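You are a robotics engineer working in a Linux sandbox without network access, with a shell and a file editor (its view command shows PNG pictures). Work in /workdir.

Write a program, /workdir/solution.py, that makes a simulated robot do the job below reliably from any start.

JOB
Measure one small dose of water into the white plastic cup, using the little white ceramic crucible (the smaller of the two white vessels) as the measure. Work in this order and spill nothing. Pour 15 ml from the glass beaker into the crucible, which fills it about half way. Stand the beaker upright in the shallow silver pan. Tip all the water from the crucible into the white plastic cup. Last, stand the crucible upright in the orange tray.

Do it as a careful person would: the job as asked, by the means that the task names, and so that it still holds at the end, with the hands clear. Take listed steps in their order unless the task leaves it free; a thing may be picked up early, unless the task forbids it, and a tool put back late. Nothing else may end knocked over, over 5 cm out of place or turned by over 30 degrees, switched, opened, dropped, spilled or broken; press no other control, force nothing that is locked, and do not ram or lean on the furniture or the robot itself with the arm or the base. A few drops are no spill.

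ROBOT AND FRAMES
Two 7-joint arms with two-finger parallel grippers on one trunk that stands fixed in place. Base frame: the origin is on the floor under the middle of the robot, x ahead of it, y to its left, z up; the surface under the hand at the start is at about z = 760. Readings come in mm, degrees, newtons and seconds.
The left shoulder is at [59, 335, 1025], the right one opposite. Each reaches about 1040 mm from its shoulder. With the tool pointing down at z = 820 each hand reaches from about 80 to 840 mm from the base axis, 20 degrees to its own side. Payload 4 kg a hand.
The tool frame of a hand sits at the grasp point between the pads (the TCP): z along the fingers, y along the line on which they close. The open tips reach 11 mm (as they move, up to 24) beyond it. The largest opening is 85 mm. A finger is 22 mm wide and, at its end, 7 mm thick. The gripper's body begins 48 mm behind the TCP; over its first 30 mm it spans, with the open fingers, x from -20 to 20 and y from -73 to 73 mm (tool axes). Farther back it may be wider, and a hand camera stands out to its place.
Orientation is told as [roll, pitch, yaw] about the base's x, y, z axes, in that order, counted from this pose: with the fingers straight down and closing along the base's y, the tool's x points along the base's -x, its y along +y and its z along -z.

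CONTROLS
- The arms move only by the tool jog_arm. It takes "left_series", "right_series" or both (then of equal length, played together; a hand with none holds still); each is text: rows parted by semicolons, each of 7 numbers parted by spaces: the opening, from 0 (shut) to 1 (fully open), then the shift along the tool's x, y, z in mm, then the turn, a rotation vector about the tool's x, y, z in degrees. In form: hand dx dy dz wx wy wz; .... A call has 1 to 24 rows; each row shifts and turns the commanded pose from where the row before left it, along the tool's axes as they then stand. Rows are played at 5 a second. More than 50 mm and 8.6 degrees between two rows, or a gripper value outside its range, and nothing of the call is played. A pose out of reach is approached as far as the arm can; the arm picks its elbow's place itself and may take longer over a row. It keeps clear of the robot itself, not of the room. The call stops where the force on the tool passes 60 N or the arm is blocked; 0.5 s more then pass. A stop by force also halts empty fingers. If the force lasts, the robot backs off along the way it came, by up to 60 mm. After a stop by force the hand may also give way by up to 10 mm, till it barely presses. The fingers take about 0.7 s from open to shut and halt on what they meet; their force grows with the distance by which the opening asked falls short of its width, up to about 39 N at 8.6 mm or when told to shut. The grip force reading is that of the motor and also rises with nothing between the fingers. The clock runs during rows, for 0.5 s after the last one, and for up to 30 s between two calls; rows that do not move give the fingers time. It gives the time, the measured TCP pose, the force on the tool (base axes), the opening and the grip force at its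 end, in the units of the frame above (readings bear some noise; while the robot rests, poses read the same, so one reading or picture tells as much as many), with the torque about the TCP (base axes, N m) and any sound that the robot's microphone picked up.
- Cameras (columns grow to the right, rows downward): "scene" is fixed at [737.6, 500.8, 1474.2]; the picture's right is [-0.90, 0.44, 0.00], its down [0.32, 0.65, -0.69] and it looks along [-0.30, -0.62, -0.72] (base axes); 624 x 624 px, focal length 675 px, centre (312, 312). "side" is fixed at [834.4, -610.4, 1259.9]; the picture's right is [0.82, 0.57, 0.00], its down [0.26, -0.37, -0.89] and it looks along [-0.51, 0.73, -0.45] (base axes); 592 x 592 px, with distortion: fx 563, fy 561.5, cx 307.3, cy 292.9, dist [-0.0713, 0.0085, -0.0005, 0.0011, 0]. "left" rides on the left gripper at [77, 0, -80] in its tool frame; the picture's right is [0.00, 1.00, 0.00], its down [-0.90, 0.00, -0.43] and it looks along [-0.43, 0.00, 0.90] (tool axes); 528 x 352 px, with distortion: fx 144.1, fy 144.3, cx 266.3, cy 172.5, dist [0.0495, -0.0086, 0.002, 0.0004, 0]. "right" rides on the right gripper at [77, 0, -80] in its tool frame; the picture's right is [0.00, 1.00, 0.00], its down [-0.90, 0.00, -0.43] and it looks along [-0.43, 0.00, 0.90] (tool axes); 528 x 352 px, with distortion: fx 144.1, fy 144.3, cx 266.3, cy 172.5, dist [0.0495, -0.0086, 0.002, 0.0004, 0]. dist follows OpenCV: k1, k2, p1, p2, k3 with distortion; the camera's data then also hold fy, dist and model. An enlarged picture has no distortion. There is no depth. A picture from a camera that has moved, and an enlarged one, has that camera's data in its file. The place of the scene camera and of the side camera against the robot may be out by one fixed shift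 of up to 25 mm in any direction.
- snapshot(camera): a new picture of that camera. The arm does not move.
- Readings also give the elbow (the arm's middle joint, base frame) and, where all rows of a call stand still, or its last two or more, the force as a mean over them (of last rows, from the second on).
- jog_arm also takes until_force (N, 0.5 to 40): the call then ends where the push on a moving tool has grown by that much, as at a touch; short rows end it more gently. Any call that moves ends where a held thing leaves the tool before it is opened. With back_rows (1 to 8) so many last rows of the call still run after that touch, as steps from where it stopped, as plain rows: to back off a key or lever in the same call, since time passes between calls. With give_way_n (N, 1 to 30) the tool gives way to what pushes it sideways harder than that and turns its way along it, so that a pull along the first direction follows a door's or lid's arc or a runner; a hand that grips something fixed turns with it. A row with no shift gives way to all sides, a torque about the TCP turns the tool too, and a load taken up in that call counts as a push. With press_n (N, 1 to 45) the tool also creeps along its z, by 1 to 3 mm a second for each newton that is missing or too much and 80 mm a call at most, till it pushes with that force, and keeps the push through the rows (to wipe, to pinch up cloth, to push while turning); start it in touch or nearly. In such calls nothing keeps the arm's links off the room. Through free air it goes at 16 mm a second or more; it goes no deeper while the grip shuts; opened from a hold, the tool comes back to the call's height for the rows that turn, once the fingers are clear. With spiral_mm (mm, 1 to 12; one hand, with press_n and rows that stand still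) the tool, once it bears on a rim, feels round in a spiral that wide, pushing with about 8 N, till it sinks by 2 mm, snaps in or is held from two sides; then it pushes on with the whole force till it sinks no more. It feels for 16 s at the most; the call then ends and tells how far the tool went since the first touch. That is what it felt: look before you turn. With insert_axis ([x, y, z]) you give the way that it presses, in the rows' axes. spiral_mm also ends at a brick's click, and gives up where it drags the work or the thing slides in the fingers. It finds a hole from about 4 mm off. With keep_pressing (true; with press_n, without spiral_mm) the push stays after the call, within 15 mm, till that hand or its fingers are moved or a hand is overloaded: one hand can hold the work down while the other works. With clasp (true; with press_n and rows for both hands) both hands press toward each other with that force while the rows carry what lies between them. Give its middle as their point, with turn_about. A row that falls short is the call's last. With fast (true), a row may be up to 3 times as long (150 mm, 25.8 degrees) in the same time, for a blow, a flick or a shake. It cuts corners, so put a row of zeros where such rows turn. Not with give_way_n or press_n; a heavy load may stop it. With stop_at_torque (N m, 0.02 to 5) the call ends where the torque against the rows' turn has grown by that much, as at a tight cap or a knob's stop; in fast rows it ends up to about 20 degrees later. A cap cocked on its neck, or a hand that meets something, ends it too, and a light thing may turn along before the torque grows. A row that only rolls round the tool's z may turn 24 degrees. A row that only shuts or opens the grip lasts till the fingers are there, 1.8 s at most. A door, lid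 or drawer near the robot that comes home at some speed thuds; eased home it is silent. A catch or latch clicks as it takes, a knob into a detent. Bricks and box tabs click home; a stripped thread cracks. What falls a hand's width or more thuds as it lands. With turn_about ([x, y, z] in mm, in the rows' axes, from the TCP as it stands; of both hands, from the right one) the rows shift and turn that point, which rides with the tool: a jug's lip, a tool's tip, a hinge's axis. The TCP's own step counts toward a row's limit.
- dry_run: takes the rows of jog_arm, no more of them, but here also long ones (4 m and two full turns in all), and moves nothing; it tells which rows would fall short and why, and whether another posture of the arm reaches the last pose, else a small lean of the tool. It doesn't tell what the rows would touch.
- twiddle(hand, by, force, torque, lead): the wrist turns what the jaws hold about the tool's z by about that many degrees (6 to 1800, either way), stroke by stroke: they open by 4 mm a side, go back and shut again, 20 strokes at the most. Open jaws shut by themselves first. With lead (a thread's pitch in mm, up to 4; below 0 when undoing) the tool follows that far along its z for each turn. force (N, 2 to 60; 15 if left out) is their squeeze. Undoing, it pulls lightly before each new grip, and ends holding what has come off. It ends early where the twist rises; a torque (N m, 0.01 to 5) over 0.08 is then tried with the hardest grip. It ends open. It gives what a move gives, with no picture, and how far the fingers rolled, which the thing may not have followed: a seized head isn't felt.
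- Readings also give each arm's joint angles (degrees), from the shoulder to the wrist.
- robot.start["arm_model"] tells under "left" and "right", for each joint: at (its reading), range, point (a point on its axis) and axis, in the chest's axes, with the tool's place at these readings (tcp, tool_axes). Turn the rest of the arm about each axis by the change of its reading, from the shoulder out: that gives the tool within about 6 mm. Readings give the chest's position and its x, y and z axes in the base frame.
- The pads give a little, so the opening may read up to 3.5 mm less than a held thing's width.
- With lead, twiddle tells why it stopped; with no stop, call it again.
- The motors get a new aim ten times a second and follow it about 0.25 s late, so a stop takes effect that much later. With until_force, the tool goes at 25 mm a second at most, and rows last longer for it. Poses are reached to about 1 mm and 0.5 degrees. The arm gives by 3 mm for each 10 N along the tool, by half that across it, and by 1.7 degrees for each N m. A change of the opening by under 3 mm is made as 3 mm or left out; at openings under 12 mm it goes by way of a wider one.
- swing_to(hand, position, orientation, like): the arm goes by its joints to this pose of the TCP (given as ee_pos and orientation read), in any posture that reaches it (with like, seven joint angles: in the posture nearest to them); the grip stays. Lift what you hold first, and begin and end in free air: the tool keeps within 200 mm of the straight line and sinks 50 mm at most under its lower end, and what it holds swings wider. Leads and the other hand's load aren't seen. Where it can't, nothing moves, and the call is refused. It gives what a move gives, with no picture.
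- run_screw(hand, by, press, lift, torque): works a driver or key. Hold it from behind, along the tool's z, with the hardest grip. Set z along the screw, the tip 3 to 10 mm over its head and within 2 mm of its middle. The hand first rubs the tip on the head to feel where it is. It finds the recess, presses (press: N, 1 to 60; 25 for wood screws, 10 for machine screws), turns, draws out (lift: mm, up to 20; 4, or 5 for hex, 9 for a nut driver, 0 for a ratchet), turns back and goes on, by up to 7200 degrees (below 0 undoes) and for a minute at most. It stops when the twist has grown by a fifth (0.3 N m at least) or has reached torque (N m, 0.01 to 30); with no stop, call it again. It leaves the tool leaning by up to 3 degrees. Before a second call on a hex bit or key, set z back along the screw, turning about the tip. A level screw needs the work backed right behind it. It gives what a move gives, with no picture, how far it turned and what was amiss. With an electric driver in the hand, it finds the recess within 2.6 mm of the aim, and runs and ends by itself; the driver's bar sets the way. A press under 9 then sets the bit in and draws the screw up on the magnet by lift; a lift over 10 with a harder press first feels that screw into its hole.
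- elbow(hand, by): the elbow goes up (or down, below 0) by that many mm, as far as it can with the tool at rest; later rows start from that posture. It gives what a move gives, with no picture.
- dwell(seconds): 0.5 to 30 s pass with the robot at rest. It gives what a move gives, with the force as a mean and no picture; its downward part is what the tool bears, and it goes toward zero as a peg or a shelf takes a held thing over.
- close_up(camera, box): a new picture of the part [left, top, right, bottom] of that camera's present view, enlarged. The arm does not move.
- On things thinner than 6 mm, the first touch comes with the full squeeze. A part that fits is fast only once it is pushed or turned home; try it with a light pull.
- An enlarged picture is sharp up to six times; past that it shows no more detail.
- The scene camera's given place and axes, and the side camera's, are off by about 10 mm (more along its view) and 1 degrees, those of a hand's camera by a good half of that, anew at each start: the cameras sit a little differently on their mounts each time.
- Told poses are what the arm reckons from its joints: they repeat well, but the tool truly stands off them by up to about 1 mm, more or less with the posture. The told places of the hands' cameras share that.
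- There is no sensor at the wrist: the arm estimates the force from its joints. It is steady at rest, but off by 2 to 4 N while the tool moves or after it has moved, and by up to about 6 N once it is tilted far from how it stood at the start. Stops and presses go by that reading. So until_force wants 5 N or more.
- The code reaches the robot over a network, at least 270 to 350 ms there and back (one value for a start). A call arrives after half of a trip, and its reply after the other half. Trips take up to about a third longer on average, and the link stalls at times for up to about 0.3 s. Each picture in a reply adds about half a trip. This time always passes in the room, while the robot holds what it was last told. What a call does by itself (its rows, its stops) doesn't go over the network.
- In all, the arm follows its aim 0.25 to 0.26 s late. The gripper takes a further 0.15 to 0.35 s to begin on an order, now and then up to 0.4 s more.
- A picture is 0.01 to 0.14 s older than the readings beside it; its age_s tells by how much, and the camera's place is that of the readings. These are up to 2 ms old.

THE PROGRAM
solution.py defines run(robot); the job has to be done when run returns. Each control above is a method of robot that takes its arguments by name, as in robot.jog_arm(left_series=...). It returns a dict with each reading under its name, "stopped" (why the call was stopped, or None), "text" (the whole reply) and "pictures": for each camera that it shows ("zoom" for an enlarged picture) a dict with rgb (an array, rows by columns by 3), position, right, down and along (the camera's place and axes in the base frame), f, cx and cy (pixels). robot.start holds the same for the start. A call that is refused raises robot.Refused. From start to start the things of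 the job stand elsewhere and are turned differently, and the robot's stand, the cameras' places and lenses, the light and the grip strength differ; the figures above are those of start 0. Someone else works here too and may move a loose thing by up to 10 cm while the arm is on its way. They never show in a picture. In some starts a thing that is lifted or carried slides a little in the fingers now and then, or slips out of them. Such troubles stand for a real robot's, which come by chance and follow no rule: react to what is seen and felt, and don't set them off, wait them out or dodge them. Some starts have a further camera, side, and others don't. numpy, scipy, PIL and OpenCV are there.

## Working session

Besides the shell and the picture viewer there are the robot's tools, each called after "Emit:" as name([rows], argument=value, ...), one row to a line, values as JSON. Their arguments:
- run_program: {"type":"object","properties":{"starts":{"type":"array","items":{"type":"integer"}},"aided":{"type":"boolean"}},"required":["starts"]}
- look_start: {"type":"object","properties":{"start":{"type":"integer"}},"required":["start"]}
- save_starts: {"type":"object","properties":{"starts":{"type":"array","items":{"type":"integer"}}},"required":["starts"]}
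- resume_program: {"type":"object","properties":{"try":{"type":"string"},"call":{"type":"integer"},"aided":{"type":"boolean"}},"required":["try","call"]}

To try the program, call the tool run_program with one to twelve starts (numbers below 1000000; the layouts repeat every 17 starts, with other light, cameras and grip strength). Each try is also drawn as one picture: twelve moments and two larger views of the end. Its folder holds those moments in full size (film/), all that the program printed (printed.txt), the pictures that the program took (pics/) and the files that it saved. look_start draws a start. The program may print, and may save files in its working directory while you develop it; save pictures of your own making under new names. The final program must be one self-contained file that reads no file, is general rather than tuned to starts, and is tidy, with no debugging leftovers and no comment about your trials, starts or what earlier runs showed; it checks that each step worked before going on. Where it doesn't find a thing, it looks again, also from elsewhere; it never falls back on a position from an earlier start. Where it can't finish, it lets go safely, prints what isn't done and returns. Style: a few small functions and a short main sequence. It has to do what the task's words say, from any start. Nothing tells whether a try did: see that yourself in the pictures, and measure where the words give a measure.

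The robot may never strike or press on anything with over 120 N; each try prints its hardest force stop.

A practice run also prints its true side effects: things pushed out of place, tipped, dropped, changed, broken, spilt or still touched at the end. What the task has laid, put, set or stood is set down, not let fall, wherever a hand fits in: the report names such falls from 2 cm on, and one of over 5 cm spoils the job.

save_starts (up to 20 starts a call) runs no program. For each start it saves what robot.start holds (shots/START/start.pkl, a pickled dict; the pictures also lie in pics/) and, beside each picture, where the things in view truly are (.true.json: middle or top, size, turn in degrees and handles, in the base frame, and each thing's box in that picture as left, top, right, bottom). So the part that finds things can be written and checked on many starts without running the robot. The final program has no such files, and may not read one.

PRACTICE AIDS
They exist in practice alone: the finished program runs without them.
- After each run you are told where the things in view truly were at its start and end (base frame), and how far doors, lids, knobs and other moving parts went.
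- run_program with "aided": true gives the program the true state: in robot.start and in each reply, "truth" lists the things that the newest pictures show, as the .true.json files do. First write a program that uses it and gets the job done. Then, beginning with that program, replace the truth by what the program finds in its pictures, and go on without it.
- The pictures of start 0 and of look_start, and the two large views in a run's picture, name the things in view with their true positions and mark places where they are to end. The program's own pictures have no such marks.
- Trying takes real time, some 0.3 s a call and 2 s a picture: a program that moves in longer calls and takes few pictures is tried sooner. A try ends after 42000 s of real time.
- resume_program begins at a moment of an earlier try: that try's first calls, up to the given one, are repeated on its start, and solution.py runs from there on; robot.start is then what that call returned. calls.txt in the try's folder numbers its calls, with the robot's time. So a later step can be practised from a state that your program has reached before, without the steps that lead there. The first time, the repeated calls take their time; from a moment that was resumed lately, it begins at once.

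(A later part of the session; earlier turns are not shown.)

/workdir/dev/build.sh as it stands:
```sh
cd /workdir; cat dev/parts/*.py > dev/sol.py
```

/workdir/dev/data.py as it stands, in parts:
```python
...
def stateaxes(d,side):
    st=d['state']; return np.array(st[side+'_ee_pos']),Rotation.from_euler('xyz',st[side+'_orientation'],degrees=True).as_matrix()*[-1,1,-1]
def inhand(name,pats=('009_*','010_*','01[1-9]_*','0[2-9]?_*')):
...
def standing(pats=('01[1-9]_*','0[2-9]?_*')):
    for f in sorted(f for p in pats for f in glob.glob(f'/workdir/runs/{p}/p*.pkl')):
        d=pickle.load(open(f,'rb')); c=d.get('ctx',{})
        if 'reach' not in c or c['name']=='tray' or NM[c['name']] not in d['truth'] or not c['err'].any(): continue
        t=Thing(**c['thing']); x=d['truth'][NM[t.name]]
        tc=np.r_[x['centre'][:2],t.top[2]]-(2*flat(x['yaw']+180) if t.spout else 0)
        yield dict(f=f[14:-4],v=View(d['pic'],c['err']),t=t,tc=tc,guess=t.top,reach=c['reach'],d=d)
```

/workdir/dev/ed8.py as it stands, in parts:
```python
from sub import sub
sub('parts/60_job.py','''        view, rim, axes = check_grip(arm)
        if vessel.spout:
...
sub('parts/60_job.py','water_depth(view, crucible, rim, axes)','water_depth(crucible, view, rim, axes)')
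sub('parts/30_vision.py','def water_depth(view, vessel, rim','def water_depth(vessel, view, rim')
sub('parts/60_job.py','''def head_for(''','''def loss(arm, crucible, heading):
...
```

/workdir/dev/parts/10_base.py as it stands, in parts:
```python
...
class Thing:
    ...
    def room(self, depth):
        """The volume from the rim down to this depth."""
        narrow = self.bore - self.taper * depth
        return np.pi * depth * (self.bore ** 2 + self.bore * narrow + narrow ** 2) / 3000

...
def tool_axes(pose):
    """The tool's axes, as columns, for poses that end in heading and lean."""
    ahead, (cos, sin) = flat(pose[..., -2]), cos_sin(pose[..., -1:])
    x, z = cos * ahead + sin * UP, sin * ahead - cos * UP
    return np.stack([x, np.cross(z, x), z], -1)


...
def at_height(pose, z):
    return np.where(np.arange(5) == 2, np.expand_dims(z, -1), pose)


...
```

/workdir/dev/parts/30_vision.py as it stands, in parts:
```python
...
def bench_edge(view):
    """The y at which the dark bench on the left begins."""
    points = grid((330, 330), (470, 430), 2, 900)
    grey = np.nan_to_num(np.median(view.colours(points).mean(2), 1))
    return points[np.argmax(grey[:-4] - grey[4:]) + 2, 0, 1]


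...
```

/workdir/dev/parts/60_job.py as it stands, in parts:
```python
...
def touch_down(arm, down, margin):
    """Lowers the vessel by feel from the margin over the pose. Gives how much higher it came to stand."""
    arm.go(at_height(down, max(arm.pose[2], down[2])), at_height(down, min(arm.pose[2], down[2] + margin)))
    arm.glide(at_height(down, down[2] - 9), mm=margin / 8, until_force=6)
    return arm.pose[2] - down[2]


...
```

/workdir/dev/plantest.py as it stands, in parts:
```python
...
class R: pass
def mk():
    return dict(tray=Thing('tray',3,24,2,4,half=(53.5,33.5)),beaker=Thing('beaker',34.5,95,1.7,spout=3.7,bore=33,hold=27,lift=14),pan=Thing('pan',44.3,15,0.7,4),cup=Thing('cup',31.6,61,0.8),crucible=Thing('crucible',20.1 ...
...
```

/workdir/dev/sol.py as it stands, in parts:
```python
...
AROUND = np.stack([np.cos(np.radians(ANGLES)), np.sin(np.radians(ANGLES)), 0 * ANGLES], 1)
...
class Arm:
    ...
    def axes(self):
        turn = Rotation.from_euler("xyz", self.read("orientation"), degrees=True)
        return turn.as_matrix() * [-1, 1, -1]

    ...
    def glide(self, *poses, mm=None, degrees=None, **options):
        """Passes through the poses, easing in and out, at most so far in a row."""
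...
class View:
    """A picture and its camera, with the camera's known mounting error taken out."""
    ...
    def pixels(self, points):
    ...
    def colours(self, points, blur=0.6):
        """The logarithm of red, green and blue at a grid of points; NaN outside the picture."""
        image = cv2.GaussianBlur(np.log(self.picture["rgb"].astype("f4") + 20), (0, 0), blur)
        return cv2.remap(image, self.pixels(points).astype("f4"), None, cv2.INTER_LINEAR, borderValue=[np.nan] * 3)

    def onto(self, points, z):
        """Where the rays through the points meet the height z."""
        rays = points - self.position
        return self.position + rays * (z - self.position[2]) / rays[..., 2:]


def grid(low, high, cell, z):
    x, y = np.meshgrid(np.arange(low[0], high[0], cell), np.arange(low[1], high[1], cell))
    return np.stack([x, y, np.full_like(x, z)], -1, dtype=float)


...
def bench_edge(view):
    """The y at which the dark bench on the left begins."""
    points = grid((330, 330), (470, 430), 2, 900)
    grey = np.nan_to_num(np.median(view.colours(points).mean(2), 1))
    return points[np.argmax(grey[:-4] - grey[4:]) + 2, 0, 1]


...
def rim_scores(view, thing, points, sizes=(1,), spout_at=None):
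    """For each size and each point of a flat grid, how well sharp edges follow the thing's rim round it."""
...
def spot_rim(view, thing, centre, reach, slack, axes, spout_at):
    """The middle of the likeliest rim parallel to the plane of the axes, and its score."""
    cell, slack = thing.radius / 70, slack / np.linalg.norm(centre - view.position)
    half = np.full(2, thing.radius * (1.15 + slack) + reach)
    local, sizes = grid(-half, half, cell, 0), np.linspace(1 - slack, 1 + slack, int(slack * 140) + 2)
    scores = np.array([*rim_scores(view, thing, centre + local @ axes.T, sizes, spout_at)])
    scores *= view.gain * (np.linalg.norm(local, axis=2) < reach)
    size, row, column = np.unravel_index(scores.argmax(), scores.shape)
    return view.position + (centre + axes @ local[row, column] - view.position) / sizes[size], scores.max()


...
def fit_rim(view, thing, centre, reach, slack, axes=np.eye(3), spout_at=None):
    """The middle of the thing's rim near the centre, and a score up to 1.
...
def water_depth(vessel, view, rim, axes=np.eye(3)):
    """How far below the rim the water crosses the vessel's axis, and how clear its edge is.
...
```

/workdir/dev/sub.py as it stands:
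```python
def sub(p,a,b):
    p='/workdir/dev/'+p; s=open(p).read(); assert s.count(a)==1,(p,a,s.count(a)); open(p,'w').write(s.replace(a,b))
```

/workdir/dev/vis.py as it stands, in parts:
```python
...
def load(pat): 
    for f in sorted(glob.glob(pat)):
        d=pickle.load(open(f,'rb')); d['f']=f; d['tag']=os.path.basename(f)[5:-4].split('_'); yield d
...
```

View /tmp/a.png

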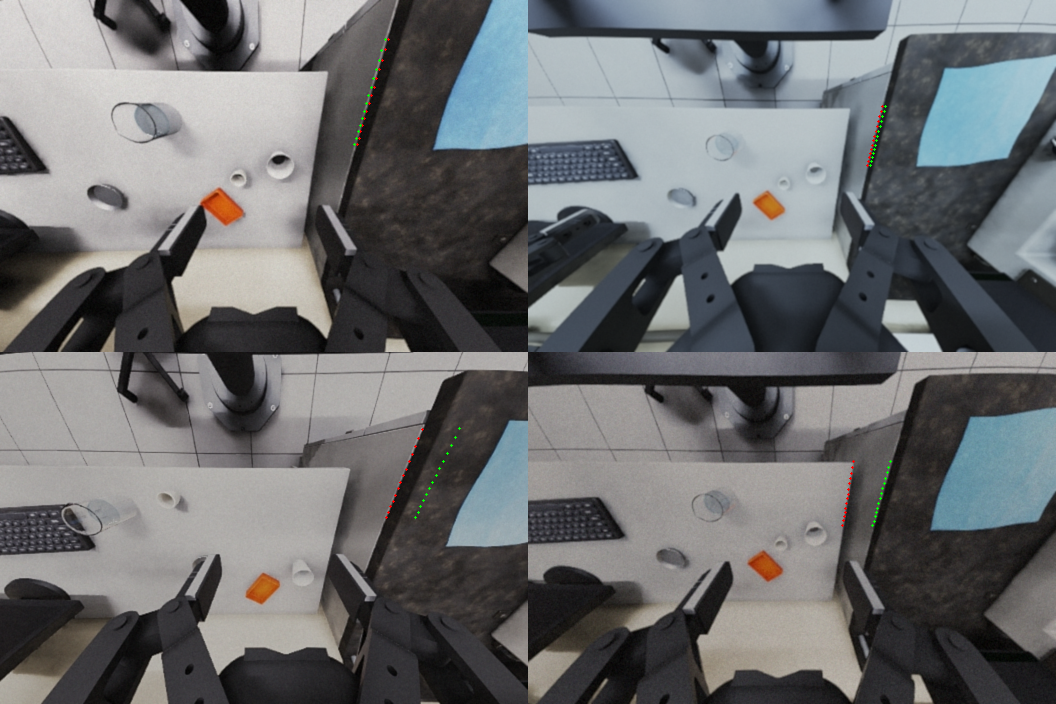

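```bash
cd /workdir/dev; cat > be2.py <<'E'
from plantest import *
import glob
fs=sorted(glob.glob('/workdir/shots/*/start.pkl'),key=lambda f:int(f.split('/')[-2]))+sorted(glob.glob('/workdir/runs/0[12]*/start.pkl'))
seen=set(); rows=[]
def new(view):
    points = grid((330, 320), (470, 480), 2, 900)
    grey = np.nan_to_num(np.median(view.colours(points).mean(2), 1))
    dark = np.maximum(grey[4:] - np.median(grey[-20:]), 0)
    return points[np.argmax(grey[:-4] - grey[4:] - dark) + 2, 0, 1]
for f in fs:
    n=f.split('/')[-2].split('start')[-1]
    if n in seen: continue
    seen.add(n); st=pickle.load(open(f,'rb')); v=View(st['pictures']['left'])
    pts=grid((330,320),(470,480),2,900)
    g=np.nan_to_num(np.median(v.colours(pts).mean(2),1))
    sc=g[:-4]-g[4:]-np.maximum(g[4:]-np.median(g[-20:]),0); i=sc.argmax(); o=np.where(abs(np.arange(len(sc))-i)>8,sc,-9).max()
    rows.append((int(n)%17,int(n),bench_edge(v),new(v),sc.max(),o))
    if n in('130','11','5','128','103'): print(n,np.round(g[::2]*10))
for r in sorted(rows): print('%d %d %d %d %.2f %.2f'%r,end=' | ')
E
python3 be2.py
```

```text
5 [49. 49. 49. 50. 50. 50. 50. 42. 39. 39. 39. 39. 40. 44. 45. 45. 45. 45. 44. 44. 44. 44. 44. 44. 44. 44. 44. 44. 44. 44. 44. 43. 42. 43. 51. 52. 52. 53. 52. 52.]
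11 [53. 53. 53. 53. 53. 53. 52. 46. 42. 43. 44. 45. 46. 47. 47. 47. 46. 46. 46. 46. 46. 46. 47. 44. 37. 37. 37. 40. 43. 43. 43. 43. 43. 43. 43. 43. 42. 42. 42. 42.]
103 [54. 54. 54. 53. 45. 45. 45. 46. 47. 48. 49. 49. 49. 49. 49. 49. 49. 49. 49. 49. 49. 50. 44. 39. 39. 39. 40. 44. 45. 45. 45. 45. 45. 45. 45. 45. 45. 45. 45. 45.]
128 [48. 48. 48. 48. 48. 48. 48. 48. 49. 49. 47. 38. 38. 38. 38. 38. 40. 43. 43. 44. 44. 43. 43. 43. 43. 43. 43. 43. 43. 43. 43. 43. 43. 43. 43. 42. 42. 42. 48. 51.]
130 [51. 51. 51. 51. 51. 51. 47. 41. 41. 42. 43. 44. 45. 46. 46. 46. 46. 46. 46. 46. 46. 46. 46. 43. 37. 37. 37. 39. 41. 42. 42. 42. 42. 41. 41. 41. 41. 41. 41. 41.]
0 0 418 418 1.06 0.87 | 0 17 410 410 1.05 0.76 | 0 102 404 404 0.99 0.54 | 1 1 406 406 1.08 0.75 | 1 18 412 412 0.93 0.80 | 1 35 414 414 1.08 0.49 | 1 103 408 408 1.07 0.91 | 1 120 404 404 1.02 0.78 | 2 2 408 408 1.03 0.17 | 2 19 404 404 1.07 0.84 | 2 36 408 408 0.94 0.48 | 2 121 398 398 0.99 0.06 | 3 3 402 402 1.02 0.72 | 3 20 412 412 1.04 0.07 | 3 37 398 398 1.09 0.21 | 3 105 400 400 1.12 0.05 | 3 122 416 416 0.89 0.56 | 4 4 418 418 0.99 0.98 | 4 21 408 408 1.11 0.78 | 4 38 418 418 1.03 0.94 | 4 123 416 416 1.03 0.82 | 5 5 348 348 1.13 0.14 | 5 22 364 364 1.05 0.05 | 5 39 356 356 1.03 0.13 | 5 107 364 364 1.04 0.12 | 5 124 352 352 1.09 0.14 | 6 6 402 402 1.06 0.05 | 6 23 414 414 1.01 0.88 | 6 40 410 410 1.04 0.04 | 6 125 408 408 1.01 0.85 | 7 7 400 400 1.08 0.06 | 7 24 400 400 1.02 0.05 | 7 109 396 466 4.17 0.97 | 7 126 408 408 1.01 0.93 | 8 8 410 410 0.83 0.03 | 8 25 404 404 1.04 0.05 | 8 110 402 402 0.99 0.05 | 8 127 408 408 1.01 0.05 | 9 9 366 366 1.05 0.10 | 9 26 360 360 1.10 0.09 | 9 111 362 362 1.06 0.12 | 9 128 362 362 1.15 0.12 | 10 10 406 406 1.10 0.52 | 10 27 416 416 1.04 1.01 | 10 129 414 414 1.05 0.71 | 11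 11 414 414 1.09 0.96 | 11 28 404 404 0.98 0.76 | 11 130 344 344 0.96 0.93 | 12 12 418 418 0.98 0.92 | 12 29 408 408 1.01 0.92 | 12 114 416 416 1.08 0.84 | 12 131 414 414 1.07 0.92 | 13 13 410 410 1.01 0.74 | 13 30 400 400 1.02 0.85 | 13 115 410 410 1.01 0.03 | 13 132 414 414 1.09 0.49 | 14 14 410 410 1.03 0.85 | 14 31 396 396 0.99 0.05 | 14 116 404 404 1.04 0.82 | 14 133 412 412 1.00 0.55 | 15 15 358 358 1.06 0.12 | 15 32 362 474 4.17 1.12 | 15 117 362 362 1.08 0.10 | 15 134 366 366 1.00 0.10 | 16 16 398 398 0.93 0.03 | 16 33 402 450 4.30 0.00 | 
```

```bash
cd /workdir/dev; cat > be2.py <<'E'
from plantest import *
import glob
fs=sorted(glob.glob('/workdir/shots/*/start.pkl'),key=lambda f:int(f.split('/')[-2]))+sorted(glob.glob('/workdir/runs/0[12]*/start.pkl'))
seen=set(); rows=[]
for f in fs:
    n=f.split('/')[-2].split('start')[-1]
    if n in seen: continue
    seen.add(n); st=pickle.load(open(f,'rb')); v=View(st['pictures']['left'])
    pts=grid((330,330),(470,436),2,900); c=v.colours(pts).mean(2)
    g=np.nan_to_num(np.median(c,1),nan=9)
    sc=np.where(g[:-4]<9,g[:-4],0)-4*g[4:]; i=sc.argmax(); o=np.where(abs(np.arange(len(sc))-i)>10,sc,-99).max()
    rows.append((int(n)%17,int(n),bench_edge(v),pts[i+2,0,1],sc.max()-o,np.isnan(c).mean()))
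for r in sorted(rows): print('%d %d %d %d %.2f %.2f'%r,end=' | ')
E
python3 be2.py
```

```text
0 0 418 418 1.77 0.00 | 0 17 410 410 2.03 0.00 | 0 102 404 406 2.94 0.00 | 1 1 406 408 2.99 0.00 | 1 18 412 414 1.61 0.00 | 1 35 414 412 2.61 0.00 | 1 103 408 408 1.73 0.00 | 1 120 404 404 2.07 0.00 | 2 2 408 408 2.91 0.00 | 2 19 404 404 2.29 0.00 | 2 36 408 408 2.29 0.00 | 2 121 398 398 2.69 0.00 | 3 3 402 402 2.54 0.00 | 3 20 412 412 3.81 0.00 | 3 37 398 398 2.96 0.00 | 3 105 400 400 3.18 0.00 | 3 122 416 418 2.00 0.00 | 4 4 418 418 1.32 0.00 | 4 21 408 408 2.04 0.00 | 4 38 418 418 1.64 0.00 | 4 123 416 416 1.78 0.00 | 5 5 348 348 2.59 0.00 | 5 22 364 364 2.61 0.00 | 5 39 356 356 2.51 0.00 | 5 107 364 366 2.48 0.00 | 5 124 352 350 2.88 0.00 | 6 6 402 402 2.89 0.00 | 6 23 414 414 1.79 0.00 | 6 40 410 408 1.16 0.00 | 6 125 408 408 1.68 0.00 | 7 7 400 400 2.65 0.00 | 7 24 400 400 2.71 0.00 | 7 109 396 396 1.06 0.00 | 7 126 408 408 2.46 0.00 | 8 8 410 412 3.50 0.00 | 8 25 404 404 1.30 0.00 | 8 110 402 404 2.00 0.00 | 8 127 408 406 2.09 0.00 | 9 9 366 366 2.48 0.00 | 9 26 360 360 2.61 0.00 | 9 111 362 362 2.67 0.00 | 9 128 362 362 2.64 0.00 | 10 10 406 406 3.49 0.00 | 10 27 416 414 1.45 0.00 | 10 129 414 414 3.28 0.00 | 11 11 414 414 1.79 0.00 | 11 28 404 406 1.79 0.00 | 11 130 344 414 1.34 0.00 | 12 12 418 418 1.57 0.00 | 12 29 408 408 2.61 0.00 | 12 114 416 414 2.01 0.00 | 12 131 414 414 1.73 0.00 | 13 13 410 410 3.01 0.00 | 13 30 400 400 2.44 0.00 | 13 115 410 410 3.91 0.00 | 13 132 414 414 2.76 0.00 | 14 14 410 410 3.18 0.00 | 14 31 396 398 2.46 0.00 | 14 116 404 404 2.66 0.00 | 14 133 412 410 2.89 0.00 | 15 15 358 358 2.42 0.00 | 15 32 362 362 2.42 0.00 | 15 117 362 362 2.54 0.00 | 15 134 366 366 2.15 0.00 | 16 16 398 400 2.38 0.00 | 16 33 402 402 1.24 0.00 | 
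```

```bash
cd /workdir/dev; python3 - <<'E'
from sub import sub
sub('parts/30_vision.py','''    """The y at which the dark bench on the left begins."""
    points = grid((330, 330), (470, 430), 2, 900)
    grey = np.nan_to_num(np.median(view.colours(points).mean(2), 1))
    return points[np.argmax(grey[:-4] - grey[4:]) + 2, 0, 1]''','''    """The y at which the bench on the left begins: the step down into its black border."""
    points = grid((330, 330), (470, 436), 2, 900)
    grey = np.median(view.colours(points).mean(2), 1)
    return points[np.argmax(np.nan_to_num(grey[:-4] - 4 * grey[4:], nan=-np.inf)) + 2, 0, 1]''')
E
grep -n -A200 'tip_out' ../runs/021_start132/ev.txt | cut -c1-190 | head -70; cat ../runs/021_start132/printed.txt
```

```text
70:143 303 tip_out sight l cup OK sc 0.56 [491.7  96.5] err [-0.3  0.5] dz -1.1 
71:144 303 tip_out grip crucible sc 0.39 slide [0.6 0.  1.3] tw 0 w 41.2 err [0.5 0.9 0.7] tilt 0/0 
72:146 306 tip_out grip crucible sc 0.42 slide [0.3 0.  1.1] tw 0 w 41.2 err [-0.3  0.3  1.1] tilt 13/13 
73:149 312 tip_out grip crucible sc 0.39 slide [0.5 0.  1.3] tw 0 w 40.7 err [0.5 0.4 1.6] tilt 23/24 
74:150 312 tip_out sight l cup OK sc 0.30 [492.7  97.1] err [0.7 1.1] dz -1.9 
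75:156 330 tip_out grip crucible sc 0.39 slide [0.3 0.  1. ] tw 0 w 40.3 err [0.  0.3 1.3] tilt 22/24 
76:156 330 tip_out CONTENT 0.0 29.8(8)
77-157 333  plan left cost 0.65 lee 9 lean 34.90016379843747 (-20 h-19)
78-162 343 stand sight l tray OK sc 0.92 [606.1  50.4] err [-0.9  0.4] dz 0.0 
79-163 343 stand RAISE Slipped the crucible has slid too far
80-166 348 put_down plan left cost 0.41 lee 19 lean 34.90016379843747 (0 h25)
81-172 363 put_down/touch_down touch -7.8 None
82-176 370 find sight l crucible OK sc 0.54 [499.6   9.7] err [-0.4  0.7] dz 0.4 
83-176 370  plan left cost 0.95 lee 10 lean 35 (0 h35) (0 h-24)
84-180 378 take sight l crucible OK sc 0.53 [499.6   9.6] err [-0.4  0.6] dz 0.6 
85-182 380 take sight l crucible OK sc 0.54 [499.9  10. ] err [-0.1  1. ] dz 0.5 
86-185 386 take sight l crucible OK sc 0.51 [499.7   9.4] err [-0.3  0.4] dz 1.5 
87-188 390 take grip crucible sc 0.40 slide [0.5 0.  1.1] tw 0 w 40.3 err [-0.   0.   1.4] tilt 0/-0 
88-190 393 take grip crucible sc 0.43 slide [0.5 0.  1.1] tw 0 w 40.3 err [-0.2  0.3  1.2] tilt 0/-0 
89-190 393  plan left cost 0.65 lee 9 lean 35.00004100185697 (0 h-24)
90-193 401 stand sight l tray OK sc 0.93 [606.1  50.4] err [-0.9  0.4] dz 0.0 
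91-194 401 stand grip crucible sc 0.36 slide [-2.7  0.  -6.7] tw 0 w 40.3 err [-3.5 -0.6 -6.7] tilt 0/0 
92-197 407 stand RAISE Slipped the crucible has slid too far
93-200 413 put_down plan left cost 0.33 lee 25 lean 35.00004100185697 (0 h-84)
94-206 428 put_down/touch_down touch -8.8 None
95-210 435 find sight l crucible OK sc 0.55 [695.6   2.5] err [-0.4  0.5] dz 0.9 
96-210 435  plan left cost 1.02 lee 7 lean 45 (0 h-54) (0 h-54)
97-214 446 take sight l crucible OK sc 0.50 [695.3   2.5] err [-0.7  0.5] dz 0.5 
98-216 448 take sight l crucible OK sc 0.45 [695.5   2.4] err [-0.5  0.4] dz 0.7 
99-219 454 take sight l crucible OK sc 0.49 [695.5   2.4] err [-0.5  0.4] dz 1.3 
100-222 459 take grip crucible sc 0.38 slide [0.5 0.  4.6] tw 0 w 39.9 err [0.5 0.4 4.4] tilt 1/1 
101-224 461 take grip crucible sc 0.38 slide [-0.4  0.   1.4] tw 0 w 39.9 err [-0.4  0.5  1.1] tilt 1/-0 
102-224 461  plan left cost 0.86 lee 6 lean 45.10017453221445 (-20 h-54)
103-229 472 stand sight l tray OK sc 0.95 [606.2  50.1] err [-0.8  0.1] dz 0.0 
104-230 472 stand grip crucible sc 0.40 slide [0.8 0.  4.4] tw 0 w 39.9 err [ 0.6 -0.5  4.1] tilt 1/-0 
105-233 478 stand grip crucible sc 0.38 slide [-0.6  0.   2. ] tw 0 w 39.9 err [-0.2 -0.7  1.6] tilt 1/-0 
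106-236 486 stand/touch_down touch 2.3 stopped in row 15 (left hand): the force on the tool changed by as much as was asked; the commanded pose now lies on the row's line, as far along as th
107-240 492 stand/find sight l crucible OK sc 0.39 [605.   50.1] err [-1.   0.1] dz 2.4 
108-242 494 stand/find sight l tray OK sc 0.95 [606.1  50. ] err [-0.9 -0. ] dz 0.0 
14.2 ml are in the crucible
Taking it afresh: the crucible has slid too far
Taking it afresh: the crucible has slid too far
calls 247 clock 509 real 2243
```

```bash
cd /workdir/dev; sh build.sh; cat > c132.py <<'E'
from data import *
tiles=[]
for f in sorted(glob.glob('/workdir/runs/021_start132/p*_crucible.pkl')):
    d=pickle.load(open(f,'rb')); c=d['ctx']
    if 'grip' not in c or int(os.path.basename(f)[1:4]) not in (156,163,194,197,222,230): continue
    side=d['kw']['camera']; (lean,rim),err=c['grip'],c['err']; t=mk()['crucible']; p,R=stateaxes(d,side); ax=R@tool_axes(np.array([0,lean])).T
    v=View(d['pic'],err); tc=np.array(d['truth']['crucible']['centre'])+ax[:,2]*20.3
    r,sc=fit_rim(v,t,p+R@rim,12,11,ax,0); print(os.path.basename(f),ax.T@(r-tc),sc,ax.T@(tc-p),ax.T@(r-p))
    im=d['pic']['rgb'].copy(); s=420/im.shape[1]; im=cv2.resize(im,None,fx=s,fy=s)
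    for cen,col in((tc,(0,255,0)),(r,(255,0,0))):
        for q in v.pixels(cen+t.radius*AROUND[::3]@ax.T)*s: cv2.circle(im,tuple(int(x) for x in q),1,col,-1)
    tiles.append(cv2.copyMakeBorder(im,0,max(0,420-im.shape[0]),0,0,0)[:420,:420])
cv2.imwrite('/tmp/a.png',np.vstack([np.hstack(tiles[:3]),np.hstack(tiles[3:6])])[...,::-1])
E
python3 c132.py
```

```text
p156_tip_o_left_crucible.pkl [0.  0.3 1.3] 0.385400332595229 [ 0.3 -0.1  8.6] [ 0.3  0.2 10. ]
p163_stand_left_crucible.pkl [-4.8  0.1 -7.9] 0.3593959706429136 [ 0.6 -0.5  8.8] [-4.2 -0.4  0.9]
p194_stand_left_crucible.pkl [-3.5 -0.6 -6.7] 0.35570247790443676 [0.8 0.2 9. ] [-2.7 -0.4  2.3]
p197_stand_left_crucible.pkl [ -4.4  -1.3 -19.9] 0.3646998382416114 [0.7 0.4 9.4] [ -3.7  -0.8 -10.5]
p222_take_left_crucible.pkl [0.5 0.4 4.4] 0.383338778292702 [ 0.  -0.8  9.2] [ 0.5 -0.4 13.6]
p230_stand_left_crucible.pkl [ 0.6 -0.5  4.1] 0.39625526292197455 [0.2 0.3 9.3] [ 0.8 -0.3 13.4]
```

View /tmp/a.png

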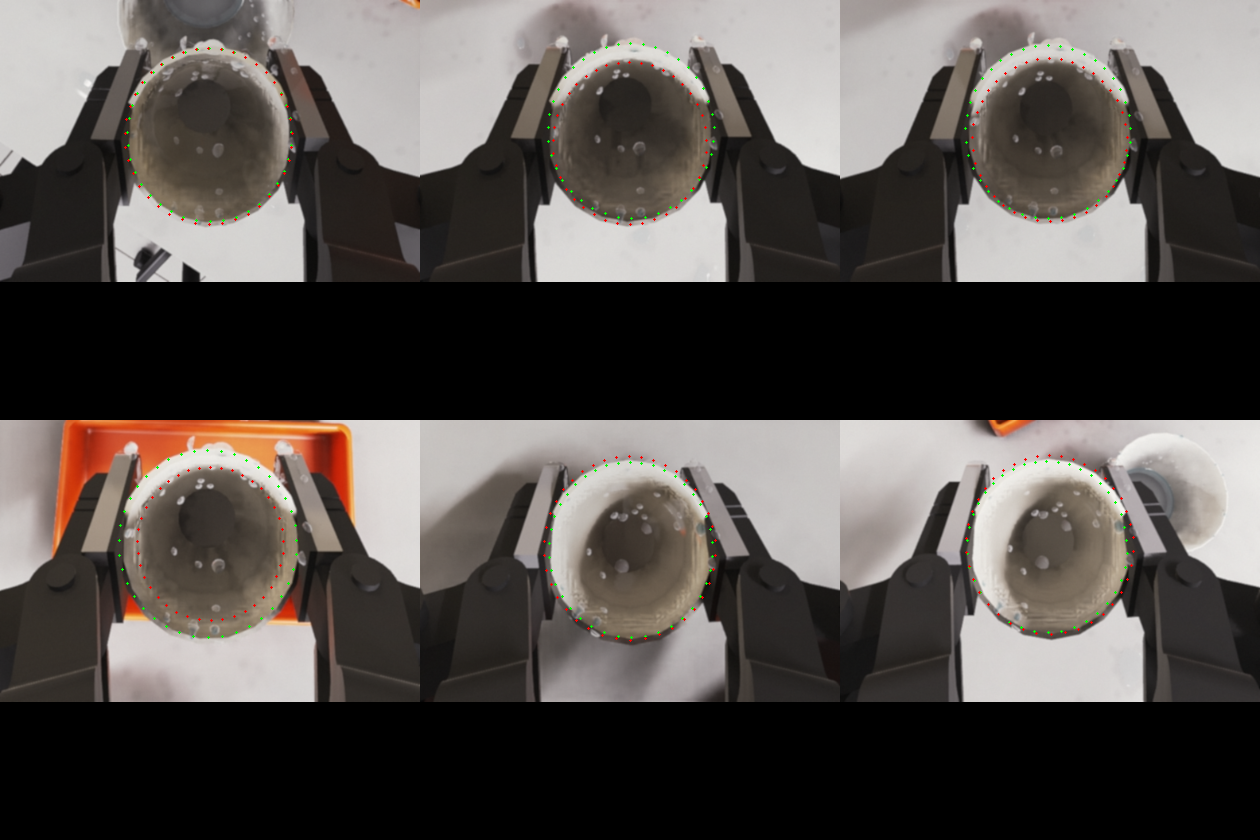

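```bash
cd /workdir/dev; cat > pri.py <<'E'
from data import *
import sol,sys
from multiprocessing import Pool
def cube(view, thing, centre, reach, slack, axes, spout_at):
    cell, sl = thing.radius / 70, slack / np.linalg.norm(centre - view.position)
    half = np.full(2, thing.radius * (1.15 + sl) + reach)
    local, sizes = grid(-half, half, cell, 0), np.linspace(1 - sl, 1 + sl, int(sl * 140) + 2)
    scores = np.array([*rim_scores(view, thing, centre + local @ axes.T, sizes, spout_at)])
    scores *= view.gain * (np.linalg.norm(local, axis=2) < reach)
    cand = view.position + (centre + local @ axes.T - view.position) / sizes[:,None,None,None]
    return scores,cand
KS=[0,0.01,0.02,0.03,0.05]
def one(e):
    sc,cand=cube(e['v'],e['t'],e['guess'],12,11,e['ax'],0); dist=np.linalg.norm(cand-e['guess'],axis=-1); out=[]
    for k in KS:
        i=np.unravel_index((sc*(1-k*dist)).argmax(),sc.shape); c=cand[i]
        sol.spot_rim=lambda *a: (c,sc[i])
        r,_=sol.fit_rim(e['v'],e['t'],c,12,11,e['ax'],0); out.append(np.r_[e['ax'].T@(r-e['tc']),sc[i]])
    return e['f'],e['ax'].T@(e['guess']-e['tc']),np.array(out)
if __name__=='__main__':
    E=[{k:v for k,v in e.items() if k!='d'} for e in inhand('crucible',('01[1-9]_*','0[2-9]?_*'))]; print(len(E))
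    with Pool(2) as p: R=p.map(one,E)
    pickle.dump(R,open('/tmp/pri.pkl','wb'))
    A=np.array([r[2] for r in R]); 
    for j,k in enumerate(KS):
        n=np.linalg.norm(A[:,j,:3]-[0,0,1],axis=1); print(k,'>2',(n>2).sum(),'>3',(n>3).sum(),'>5',(n>5).sum(),'minsc',A[:,j,3].min())
    for f,g,o in R:
        n=np.linalg.norm(o[:,:3]-[0,0,1],axis=1)
        if n.max()>3 or np.linalg.norm(g-[0,0,1])>3: print(f,g,n,o[:,3]*100)
E
time python3 pri.py
```

```text
298
0 >2 49 >3 20 >5 3 minsc 0.29220275618201963
0.01 >2 47 >3 19 >5 2 minsc 0.29220275618201963
0.02 >2 44 >3 16 >5 1 minsc 0.2801500194773919
0.03 >2 43 >3 14 >5 1 minsc 0.2801500194773919
0.05 >2 44 >3 14 >5 1 minsc 0.2801500194773919
012_start21/p164_tip_o_left_crucible [-3.3  0.5 -1.9] [3.8 3.8 3.8 3.8 3.8] [31.6 31.6 31.6 31.6 31.6]
012_start21/p169_stand_left_crucible [-2.7 -0.  -1.6] [3.6 4.6 4.6 4.6 4.6] [35.6 35.1 35.1 35.1 35.1]
012_start21/p172_stand_left_crucible [-2.4  0.2 -7.7] [4.2 4.2 4.2 4.2 4.2] [31.6 31.6 31.6 31.6 31.6]
019_start107/p137_take_left_crucible [ 1.4  0.4 -0.8] [3.3 3.3 3.3 1.4 1.4] [40.  40.  40.  37.2 37.2]
019_start107/p139_take_left_crucible [0.7 0.  4.3] [3. 3. 3. 3. 3.] [40. 40. 40. 40. 40.]
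019_start107/p145_tip_o_left_crucible [-2.3  0.4  3.4] [3. 3. 3. 3. 3.] [37.8 37.8 37.8 37.8 37.8]
019_start107/p147_tip_o_left_crucible [-1.   0.1  3.7] [3.7 3.7 3.7 3.  3. ] [38.5 38.5 38.5 36.2 36.2]
019_start107/p150_tip_o_left_crucible [1.3 0.7 4.5] [3.6 3.6 3.6 3.6 3.6] [42.5 42.5 42.5 42.5 42.5]
019_start107/p157_tip_o_left_crucible [0.4 0.6 3.5] [3. 3. 3. 3. 3.] [39.5 39.5 39.5 39.5 39.5]
019_start107/p168_stand_left_crucible [1.  0.2 4.5] [0.7 0.7 0.7 0.7 2.3] [43.5 43.5 43.5 42.1 40. ]
020_start103/p179_stand_left_crucible [-1.1  0.1 -0. ] [3.3 3.3 3.3 0.7 0.7] [34.5 34.5 34.5 31.9 31.9]
020_start121/p077_stand_right_crucible [-3.  -0.3 -2.6] [2.6 2.6 2.6 2.6 2.6] [31.7 31.7 31.7 31.7 31.7]
020_start121/p197_take_left_crucible [-0.  -1.  -0.8] [3.5 3.5 3.5 3.5 3.5] [50.1 50.1 50.1 50.1 50.1]
020_start121/p199_take_left_crucible [ 0.3 -0.7 -1.7] [3.1 3.1 3.1 3.1 3.1] [49.6 49.6 49.6 49.6 49.6]
020_start121/p201_take_left_crucible [-0.3 -0.5 -1.9] [3.3 3.3 3.3 3.3 3.3] [39.1 39.1 39.1 39.1 39.1]
020_start121/p205_tip_o_left_crucible [ 0.7 -0.5 -2.8] [2.7 2.7 2.7 2.7 2.7] [31.1 31.1 31.1 31.1 31.1]
020_start121/p217_tip_o_left_crucible [-1.4 -0.1 -2.2] [3.2 3.2 3.2 3.2 3.2] [46.8 46.8 46.8 46.8 46.8]
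020_start121/p225_stand_left_crucible [-0.7 -0.3 -2.9] [2.7 2.7 2.7 2.7 2.7] [42.9 42.9 42.9 42.9 42.9]
020_start125/p169_stand_left_crucible [-1.9 -1.7 -0.7] [2.7 2.7 2.7 2.7 2.7] [46.3 46.3 46.3 46.3 46.3]
021_start131/p166_stand_left_crucible [-0.9  0.4 -0.5] [3.3 3.3 1.7 1.7 1.7] [29.2 29.2 28.  28.  28. ]
021_start132/p163_stand_left_crucible [-0.3  0.5  1.2] [10.1 10.1  0.8  0.8  0.8] [35.9 35.9 31.2 31.2 31.2]
021_start132/p194_stand_left_crucible [-0.3 -0.2  1.1] [8.5 0.2 0.2 0.2 0.2] [35.6 33.7 33.7 33.7 33.7]
021_start132/p197_stand_left_crucible [-3.5 -0.4 -7.1] [21.4 21.4  9.1  9.1  9.1] [36.5 36.5 29.9 29.9 29.9]
021_start132/p222_take_left_crucible [-0.   0.8 -0.2] [3.5 3.5 0.6 0.6 0.6] [38.3 38.3 37.  37.  37. ]
021_start132/p224_take_left_crucible [0.5 0.5 4.3] [0.6 0.6 3.5 3.5 3.5] [38.2 38.2 37.  37.  37. ]
021_start132/p230_stand_left_crucible [-0.6 -0.3  1.1] [3.2 3.2 0.6 0.6 0.6] [39.6 39.6 37.9 37.9 37.9]
021_start132/p233_stand_left_crucible [ 1.2 -0.3  4. ] [0.9 0.9 0.9 3.8 3.8] [38.1 38.1 38.1 36.4 36.4]
real	0m46.319s
user	1m21.235s
sys	0m2.881s
```

```bash
cd /workdir/dev; cp sol.py sol_old.py; python3 - <<'E'
from sub import sub
sub('parts/30_vision.py','''    local, sizes = grid(-half, half, cell, 0), np.linspace(1 - slack, 1 + slack, int(slack * 140) + 2)
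    scores = np.array([*rim_scores(view, thing, centre + local @ axes.T, sizes, spout_at)])
    scores *= view.gain * (np.linalg.norm(local, axis=2) < reach)
    size, row, column = np.unravel_index(scores.argmax(), scores.shape)
    return view.position + (centre + axes @ local[row, column] - view.position) / sizes[size], scores.max()''','''    local, sizes = grid(-half, half, cell, 0), np.linspace(1 - slack, 1 + slack, int(slack * 140) + 2)
    scores = np.array([*rim_scores(view, thing, centre + local @ axes.T, sizes, spout_at)])
    scores *= view.gain * (np.linalg.norm(local, axis=2) < reach)
    likely = 1 - 0.35 * abs(sizes - 1) / slack      # the edge of a shadow may look like a smaller rim
    best = np.unravel_index((scores * likely[:, None, None]).argmax(), scores.shape)
    return view.position + (centre + axes @ local[best[1:]] - view.position) / sizes[best[0]], scores[best]''')
E
sh build.sh; cat > cmp.py <<'E'
from data import *
import sol,sol_old
from multiprocessing import Pool
def one(e):
    out=[]
    for m in (sol_old,sol):
        if 'ax' in e: r,sc=m.fit_rim(e['v'],e['t'],e['guess'],12,11,e['ax'],0); out.append(np.r_[e['ax'].T@(r-e['tc']),sc])
        else: r,sc=m.fit_rim(e['v'],e['t'],e['guess'],e['reach'],7); out.append(np.r_[(e['v'].onto(r,e['tc'][2])-e['tc'])[:2],0,sc])
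    return e['f'],np.array(out)
if __name__=='__main__':
  pats=('019_*','0[2-9]?_*')
  for nm,gen in (('cru',inhand('crucible',pats)),('bea',inhand('beaker',pats)),('stand',standing(pats))):
    with Pool(2) as p: R=list(p.imap(one,({k:v for k,v in e.items() if k!='d'} for e in gen),4))
    A=np.array([r[1] for r in R]); n=np.linalg.norm(A[:,:,:3],axis=2); print(nm,len(R),'>3',(n>3).sum(0),'>5',(n>5).sum(0),'mean',n.mean(0)*10)
    for (f,o),k in zip(R,n):
        if np.linalg.norm(o[0,:3]-o[1,:3])>1.5: print(' ',f,k,o[:,3]*100)
E
time python3 cmp.py
```

```text
cru 257 >3 [16 10] >5 [3 1] mean [17.2 15.7]
  019_start107/p137_take_left_crucible [4.3 1.5] [40.  37.2]
  019_start27/p160_stand_left_crucible [3.8 1.1] [36.1 35.9]
  020_start103/p179_stand_left_crucible [4.3 0.9] [34.5 31.9]
  021_start131/p166_stand_left_crucible [4.2 1.7] [29.2 28. ]
  021_start132/p163_stand_left_crucible [9.2 1.5] [35.9 31.2]
  021_start132/p194_stand_left_crucible [7.6 1. ] [35.6 33.7]
  021_start132/p197_stand_left_crucible [20.5  8.3] [36.5 29.9]
  021_start132/p222_take_left_crucible [4.5 1.4] [38.3 37. ]
  021_start132/p224_take_left_crucible [1.3 4.5] [38.2 37. ]
  021_start132/p230_stand_left_crucible [4.2 1.2] [39.6 37.9]
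  021_start132/p233_stand_left_crucible [1.7 4.8] [38.1 36.4]
bea 301 >3 [51 51] >5 [7 6] mean [20.1 19.8]
  020_start117/p087_measu_right_beaker [3.  1.6] [41.2 41.1]
  021_start10/p081_measu_left_beaker [2.8 1.1] [46.5 45.1]
stand 710 >3 [66 63] >5 [50 45] mean [114.4 114.8]
  019_start102/p110_stand-find_left_pan [7.5 0.4] [37.2 32.7]
  019_start103/p110_find_right_crucible [0.7 1.2] [31.9 28.7]
  019_start103/p113_find_right_crucible [2.1 0.8] [34.8 33.3]
  019_start103/p116_find_right_crucible [2.2 0.8] [34.  32.2]
  019_start103/p144_measu_right_crucible [1.9 0.6] [37.  30.7]
  019_start103/p168_find_right_crucible [2.2 0.9] [34.6 30.7]
  019_start103/p174_measu_right_crucible [1.8 0.6] [34.3 30.1]
  019_start103/p177_find_right_crucible [2.1 0.9] [35.8 31.8]
  019_start103/p180_measu_right_crucible [2. 1.] [38.1 31.3]
  019_start103/p213_find_right_crucible [1.8 0.6] [37.9 32.6]
  019_start103/p216_measu_right_crucible [1.7 0.9] [36.1 29.9]
  019_start103/p219_find_right_crucible [1.7 0.8] [36.7 32. ]
  019_start103/p231_find_right_crucible [2.1 0.6] [35.1 27.8]
  019_start111/p111_stand-find_right_pan [8.3 6. ] [32.8 28.6]
  020_start10/p083_find_left_beaker [90.8 90.5] [10.   8.5]
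  020_start10/p090_find_left_beaker [88.2 89.8] [9.3 7.7]
  020_start10/p094_find_left_beaker [238.5 237.9] [2.6 2.4]
  020_start10/p101_find_left_beaker [96.5 98.4] [12.7 12.2]
  020_start10/p105_find_left_beaker [242.1 267. ] [2.3 1.9]
  020_start10/p113_find_left_beaker [97.4 98.8] [11.7 10.4]
  020_start10/p117_find_left_beaker [268.1 269.9] [2.5 2.2]
  020_start10/p125_find_left_beaker [92.9 99.7] [9.  8.2]
  020_start10/p129_find_left_beaker [241.1 242.8] [6.3 5.9]
  020_start103/p090_measu_right_crucible [0.3 3.1] [32.  30.2]
  020_start103/p128_stand-find_right_pan [5.  3.4] [44.5 42.3]
  020_start120/p123_stand-find_right_pan [9.8 0.6] [40.  33.6]
  020_start121/p131_measu_right_crucible [1.6 3.2] [30.4 28.6]
  020_start21/p107_find_left_beaker [180.2 181.6] [15.1 14.5]
  020_start21/p116_find_left_beaker [189.1 187. ] [4.5 4.3]
  020_start21/p124_find_left_beaker [192.8 203.5] [6.8 6.5]
  020_start21/p136_find_left_beaker [201.5 204.4] [9.9 9. ]
  020_start21/p140_find_left_beaker [450.  451.3] [7.  6.8]
  020_start21/p143_find_left_beaker [210.3 210.9] [15.7 12.8]
  020_start21/p153_find_left_beaker [429.6 429. ] [6.7 6. ]
  020_start21/p163_find_left_beaker [184.7 205.2] [8.1 7.3]
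  020_start21/p167_find_left_beaker [428.3 449.8] [6.5 6.5]
  021_start103/p086_measu_right_crucible [1.7 3.1] [29.5 27.9]
  021_start103/p114_measu_right_crucible [4.1 1.5] [25.6 22.5]
  021_start103/p117_measu_right_crucible [5.4 3.4] [24.5 20.9]
  021_start103/p128_measu_right_crucible [4.  1.3] [27.2 22.9]
  021_start103/p135_measu_right_crucible [3.9 1.4] [26.6 23. ]
  021_start127/p108_stand-find_right_pan [8.3 1. ] [32.8 31. ]
  021_start127/p134_find_right_crucible [14.8 23.8] [9.9 8.6]
  021_start127/p187_find_right_crucible [36.1 30.4] [12. 11.]
  021_start132/p093_measu_left_crucible [0.7 1.8] [38.7 37.9]
  021_start133/p114_stand-find_right_pan [8.6 0.5] [31.2 27.7]
real	3m9.067s
user	5m42.029s
sys	0m27.032s
```

```bash
cd /workdir/dev; python3 - <<'E'
from sub import sub
sub('parts/60_job.py','arm.glide(at_height(down, down[2] - 9), mm=margin / 8, until_force=6)','arm.glide(at_height(down, down[2] - 2 - margin / 2), mm=margin / 8, until_force=6)')
E
sh build.sh; cat > g103.py <<'E'
from data import *
import sys
for e in standing(tuple(sys.argv[1:])):
    if e['t'].name!='crucible' or 'measu' not in e['f']: continue
    r,sc=fit_rim(e['v'],e['t'],e['guess'],e['reach'],7); d,c=water_depth(e['t'],e['v'],r)
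    side=e['d']['kw']['camera']; p,R=stateaxes(e['d'],side); lean=np.degrees(np.arctan2(R[2,0],-R[2,2]))
    ray=e['v'].position-r
    print(e['f'],'lean %.0f'%lean,'view %.0f'%np.degrees(np.arctan2(np.hypot(*ray[:2]),ray[2])),'sc %.2f'%sc,'d %.1f clear %.0f vol %.1f gain %.2f'%(d,c*1000,26.3-e['t'].room(d),e['v'].gain))
E
python3 g103.py '02?_start103' '021_start13[1-4]' 021_start129 021_start128; grep -E 'BURST|CONTENT' ../runs/021_start103/ev.txt
```

```text
020_start103/p083_measu_right_crucible lean 0 view 3 sc 0.43 d 28.2 clear -1 vol 2.6 gain 1.12
020_start103/p090_measu_right_crucible lean -15 view 18 sc 0.30 d 24.1 clear -8 vol 5.5 gain 1.32
020_start103/p093_measu_right_crucible lean -40 view 46 sc 0.32 d 29.1 clear 4 vol 2.0 gain 1.17
020_start103/p097_measu_right_crucible lean -15 view 19 sc 0.23 d 18.5 clear 44 vol 9.7 gain 1.37
020_start103/p102_measu_right_crucible lean -43 view 49 sc 0.33 d 14.7 clear 87 vol 12.8 gain 1.18
020_start103/p106_measu_right_crucible lean -15 view 19 sc 0.25 d 15.5 clear 48 vol 12.1 gain 1.43
021_start103/p079_measu_right_crucible lean -1 view 5 sc 0.29 d 31.9 clear -5 vol 0.1 gain 1.35
021_start103/p086_measu_right_crucible lean -15 view 18 sc 0.28 d 24.0 clear -7 vol 5.6 gain 1.30
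021_start103/p089_measu_right_crucible lean -41 view 47 sc 0.25 d 27.2 clear 1 vol 3.3 gain 1.27
021_start103/p093_measu_right_crucible lean -15 view 19 sc 0.24 d 18.3 clear 55 vol 9.8 gain 1.31
021_start103/p096_measu_right_crucible lean -42 view 52 sc 0.24 d 16.4 clear 42 vol 11.4 gain 1.28
021_start103/p100_measu_right_crucible lean -15 view 20 sc 0.26 d 9.8 clear 16 vol 17.0 gain 1.43
021_start103/p103_measu_right_crucible lean -43 view 52 sc 0.22 d 4.0 clear 12 vol 22.4 gain 1.27
021_start103/p107_measu_right_crucible lean -15 view 21 sc 0.25 d 7.6 clear 6 vol 19.0 gain 1.27
021_start103/p110_measu_right_crucible lean -43 view 52 sc 0.22 d 31.5 clear 11 vol 0.4 gain 1.19
021_start103/p114_measu_right_crucible lean -15 view 21 sc 0.23 d 4.0 clear 11 vol 22.4 gain 1.12
021_start103/p117_measu_right_crucible lean -42 view 53 sc 0.21 d 30.7 clear 29 vol 0.9 gain 1.21
021_start103/p121_measu_right_crucible lean -15 view 21 sc 0.26 d 5.4 clear 10 vol 21.1 gain 1.29
021_start103/p124_measu_right_crucible lean -43 view 52 sc 0.22 d 30.2 clear 36 vol 1.2 gain 1.20
021_start103/p128_measu_right_crucible lean -15 view 21 sc 0.23 d 4.0 clear 1 vol 22.4 gain 1.14
021_start103/p131_measu_right_crucible lean -42 view 52 sc 0.22 d 31.9 clear 31 vol 0.1 gain 1.20
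021_start103/p135_measu_right_crucible lean -15 view 20 sc 0.23 d 4.0 clear 2 vol 22.4 gain 1.06
021_start128/p078_measu_right_crucible lean 30 view 26 sc 0.48 d 18.2 clear -1 vol 10.0 gain 1.00
021_start128/p085_measu_right_crucible lean -11 view 24 sc 0.47 d 20.1 clear -2 vol 8.5 gain 1.00
021_start128/p088_measu_right_crucible lean -11 view 24 sc 0.48 d 19.8 clear -3 vol 8.7 gain 1.00
021_start128/p092_measu_right_crucible lean -11 view 24 sc 0.46 d 20.7 clear 95 vol 8.0 gain 1.00
021_start128/p095_measu_right_crucible lean -12 view 26 sc 0.43 d 20.6 clear 99 vol 8.0 gain 1.00
021_start128/p099_measu_right_crucible lean -12 view 26 sc 0.45 d 13.6 clear 108 vol 13.7 gain 1.00
021_start128/p102_measu_right_crucible lean -13 view 27 sc 0.43 d 13.5 clear 107 vol 13.8 gain 1.00
021_start128/p106_measu_right_crucible lean -13 view 27 sc 0.44 d 11.4 clear 104 vol 15.5 gain 1.00
021_start129/p076_measu_left_crucible lean 40 view 38 sc 0.33 d 21.6 clear -0 vol 7.3 gain 1.00
021_start129/p083_measu_left_crucible lean -1 view 14 sc 0.41 d 4.7 clear 4 vol 21.7 gain 1.00
021_start129/p086_measu_left_crucible lean -1 view 14 sc 0.42 d 5.6 clear 2 vol 20.8 gain 1.00
021_start129/p090_measu_left_crucible lean -1 view 14 sc 0.39 d 15.0 clear 121 vol 12.6 gain 1.00
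021_start129/p093_measu_left_crucible lean -3 view 16 sc 0.40 d 14.9 clear 122 vol 12.6 gain 1.00
021_start129/p097_measu_left_crucible lean -3 view 16 sc 0.40 d 12.0 clear 122 vol 15.1 gain 1.00
021_start131/p080_measu_left_crucible lean 40 view 35 sc 0.49 d 19.3 clear 0 vol 9.1 gain 1.00
021_start131/p087_measu_left_crucible lean -1 view 17 sc 0.43 d 4.0 clear 6 vol 22.4 gain 1.00
021_start131/p090_measu_left_crucible lean -1 view 17 sc 0.44 d 4.1 clear 5 vol 22.3 gain 1.00
021_start131/p094_measu_left_crucible lean -0 view 16 sc 0.40 d 16.5 clear 112 vol 11.3 gain 1.00
021_start131/p097_measu_left_crucible lean -2 view 18 sc 0.36 d 16.5 clear 116 vol 11.3 gain 1.00
021_start131/p101_measu_left_crucible lean -3 view 18 sc 0.37 d 11.4 clear 105 vol 15.5 gain 1.00
021_start132/p083_measu_left_crucible lean 20 view 19 sc 0.44 d 21.3 clear -2 vol 7.6 gain 1.00
021_start132/p090_measu_left_crucible lean -15 view 24 sc 0.44 d 29.5 clear -3 vol 1.7 gain 1.00
021_start132/p093_measu_left_crucible lean -21 view 31 sc 0.38 d 29.8 clear -1 vol 1.6 gain 1.00
021_start132/p097_measu_left_crucible lean -15 view 24 sc 0.36 d 13.0 clear 96 vol 14.2 gain 1.00
021_start133/p080_measu_right_crucible lean 30 view 27 sc 0.44 d 20.6 clear -0 vol 8.0 gain 1.00
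021_start133/p087_measu_right_crucible lean -11 view 25 sc 0.43 d 24.6 clear -0 vol 5.1 gain 1.00
021_start133/p090_measu_right_crucible lean -11 view 25 sc 0.40 d 31.9 clear -0 vol 0.1 gain 1.00
021_start133/p094_measu_right_crucible lean -11 view 24 sc 0.35 d 13.5 clear 128 vol 13.8 gain 1.00
021_start134/p081_measu_right_crucible lean 10 view 4 sc 0.49 d 30.6 clear -2 vol 1.0 gain 1.00
021_start134/p088_measu_right_crucible lean -15 view 23 sc 0.43 d 17.9 clear -2 vol 10.2 gain 1.00
021_start134/p091_measu_right_crucible lean -31 view 42 sc 0.41 d 23.4 clear -0 vol 6.0 gain 1.00
021_start134/p095_measu_right_crucible lean -15 view 23 sc 0.39 d 15.1 clear 112 vol 12.4 gain 1.00
021_start134/p098_measu_right_crucible lean -33 view 44 sc 0.36 d 14.9 clear 105 vol 12.6 gain 1.00
021_start134/p102_measu_right_crucible lean -15 view 24 sc 0.38 d 11.8 clear 120 vol 15.3 gain 1.00
86 180 measure_out CONTENT 0.0 31.8(-3)
89 186 measure_out/burst BURST [6.7 7.  7.3 7.6 8.  8.3] brim 49.8 [45.  45.2]
93 198 measure_out CONTENT 7.8 21.0(42)
96 203 measure_out/burst BURST [7.2 7.5 7.8 8.1] brim 51.1 [47.4]
100 213 measure_out CONTENT 0.0 12.1(19)
103 218 measure_out/burst BURST [ 9.2  9.5  9.8 10.1] brim 51.1 [47.4]
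107 229 measure_out CONTENT 0.0 4.0(-1)
110 234 measure_out/burst BURST [11.2 11.5 11.8 12.1] brim 51.1 [47.4]
114 245 measure_out CONTENT 0.0 4.0(6)
117 250 measure_out/burst BURST [13.2 13.5 13.8 14.1] brim 51.1 [47.4]
121 261 measure_out CONTENT 0.0 4.0(-2)
124 266 measure_out/burst BURST [15.2 15.5 15.8 16.1] brim 51.1 [47.4]
128 277 measure_out CONTENT 0.0 4.8(5)
131 282 measure_out/burst BURST [17.2 17.5 17.8 18.1] brim 51.1 [47.4]
135 294 measure_out CONTENT 0.0 4.0(8)
```

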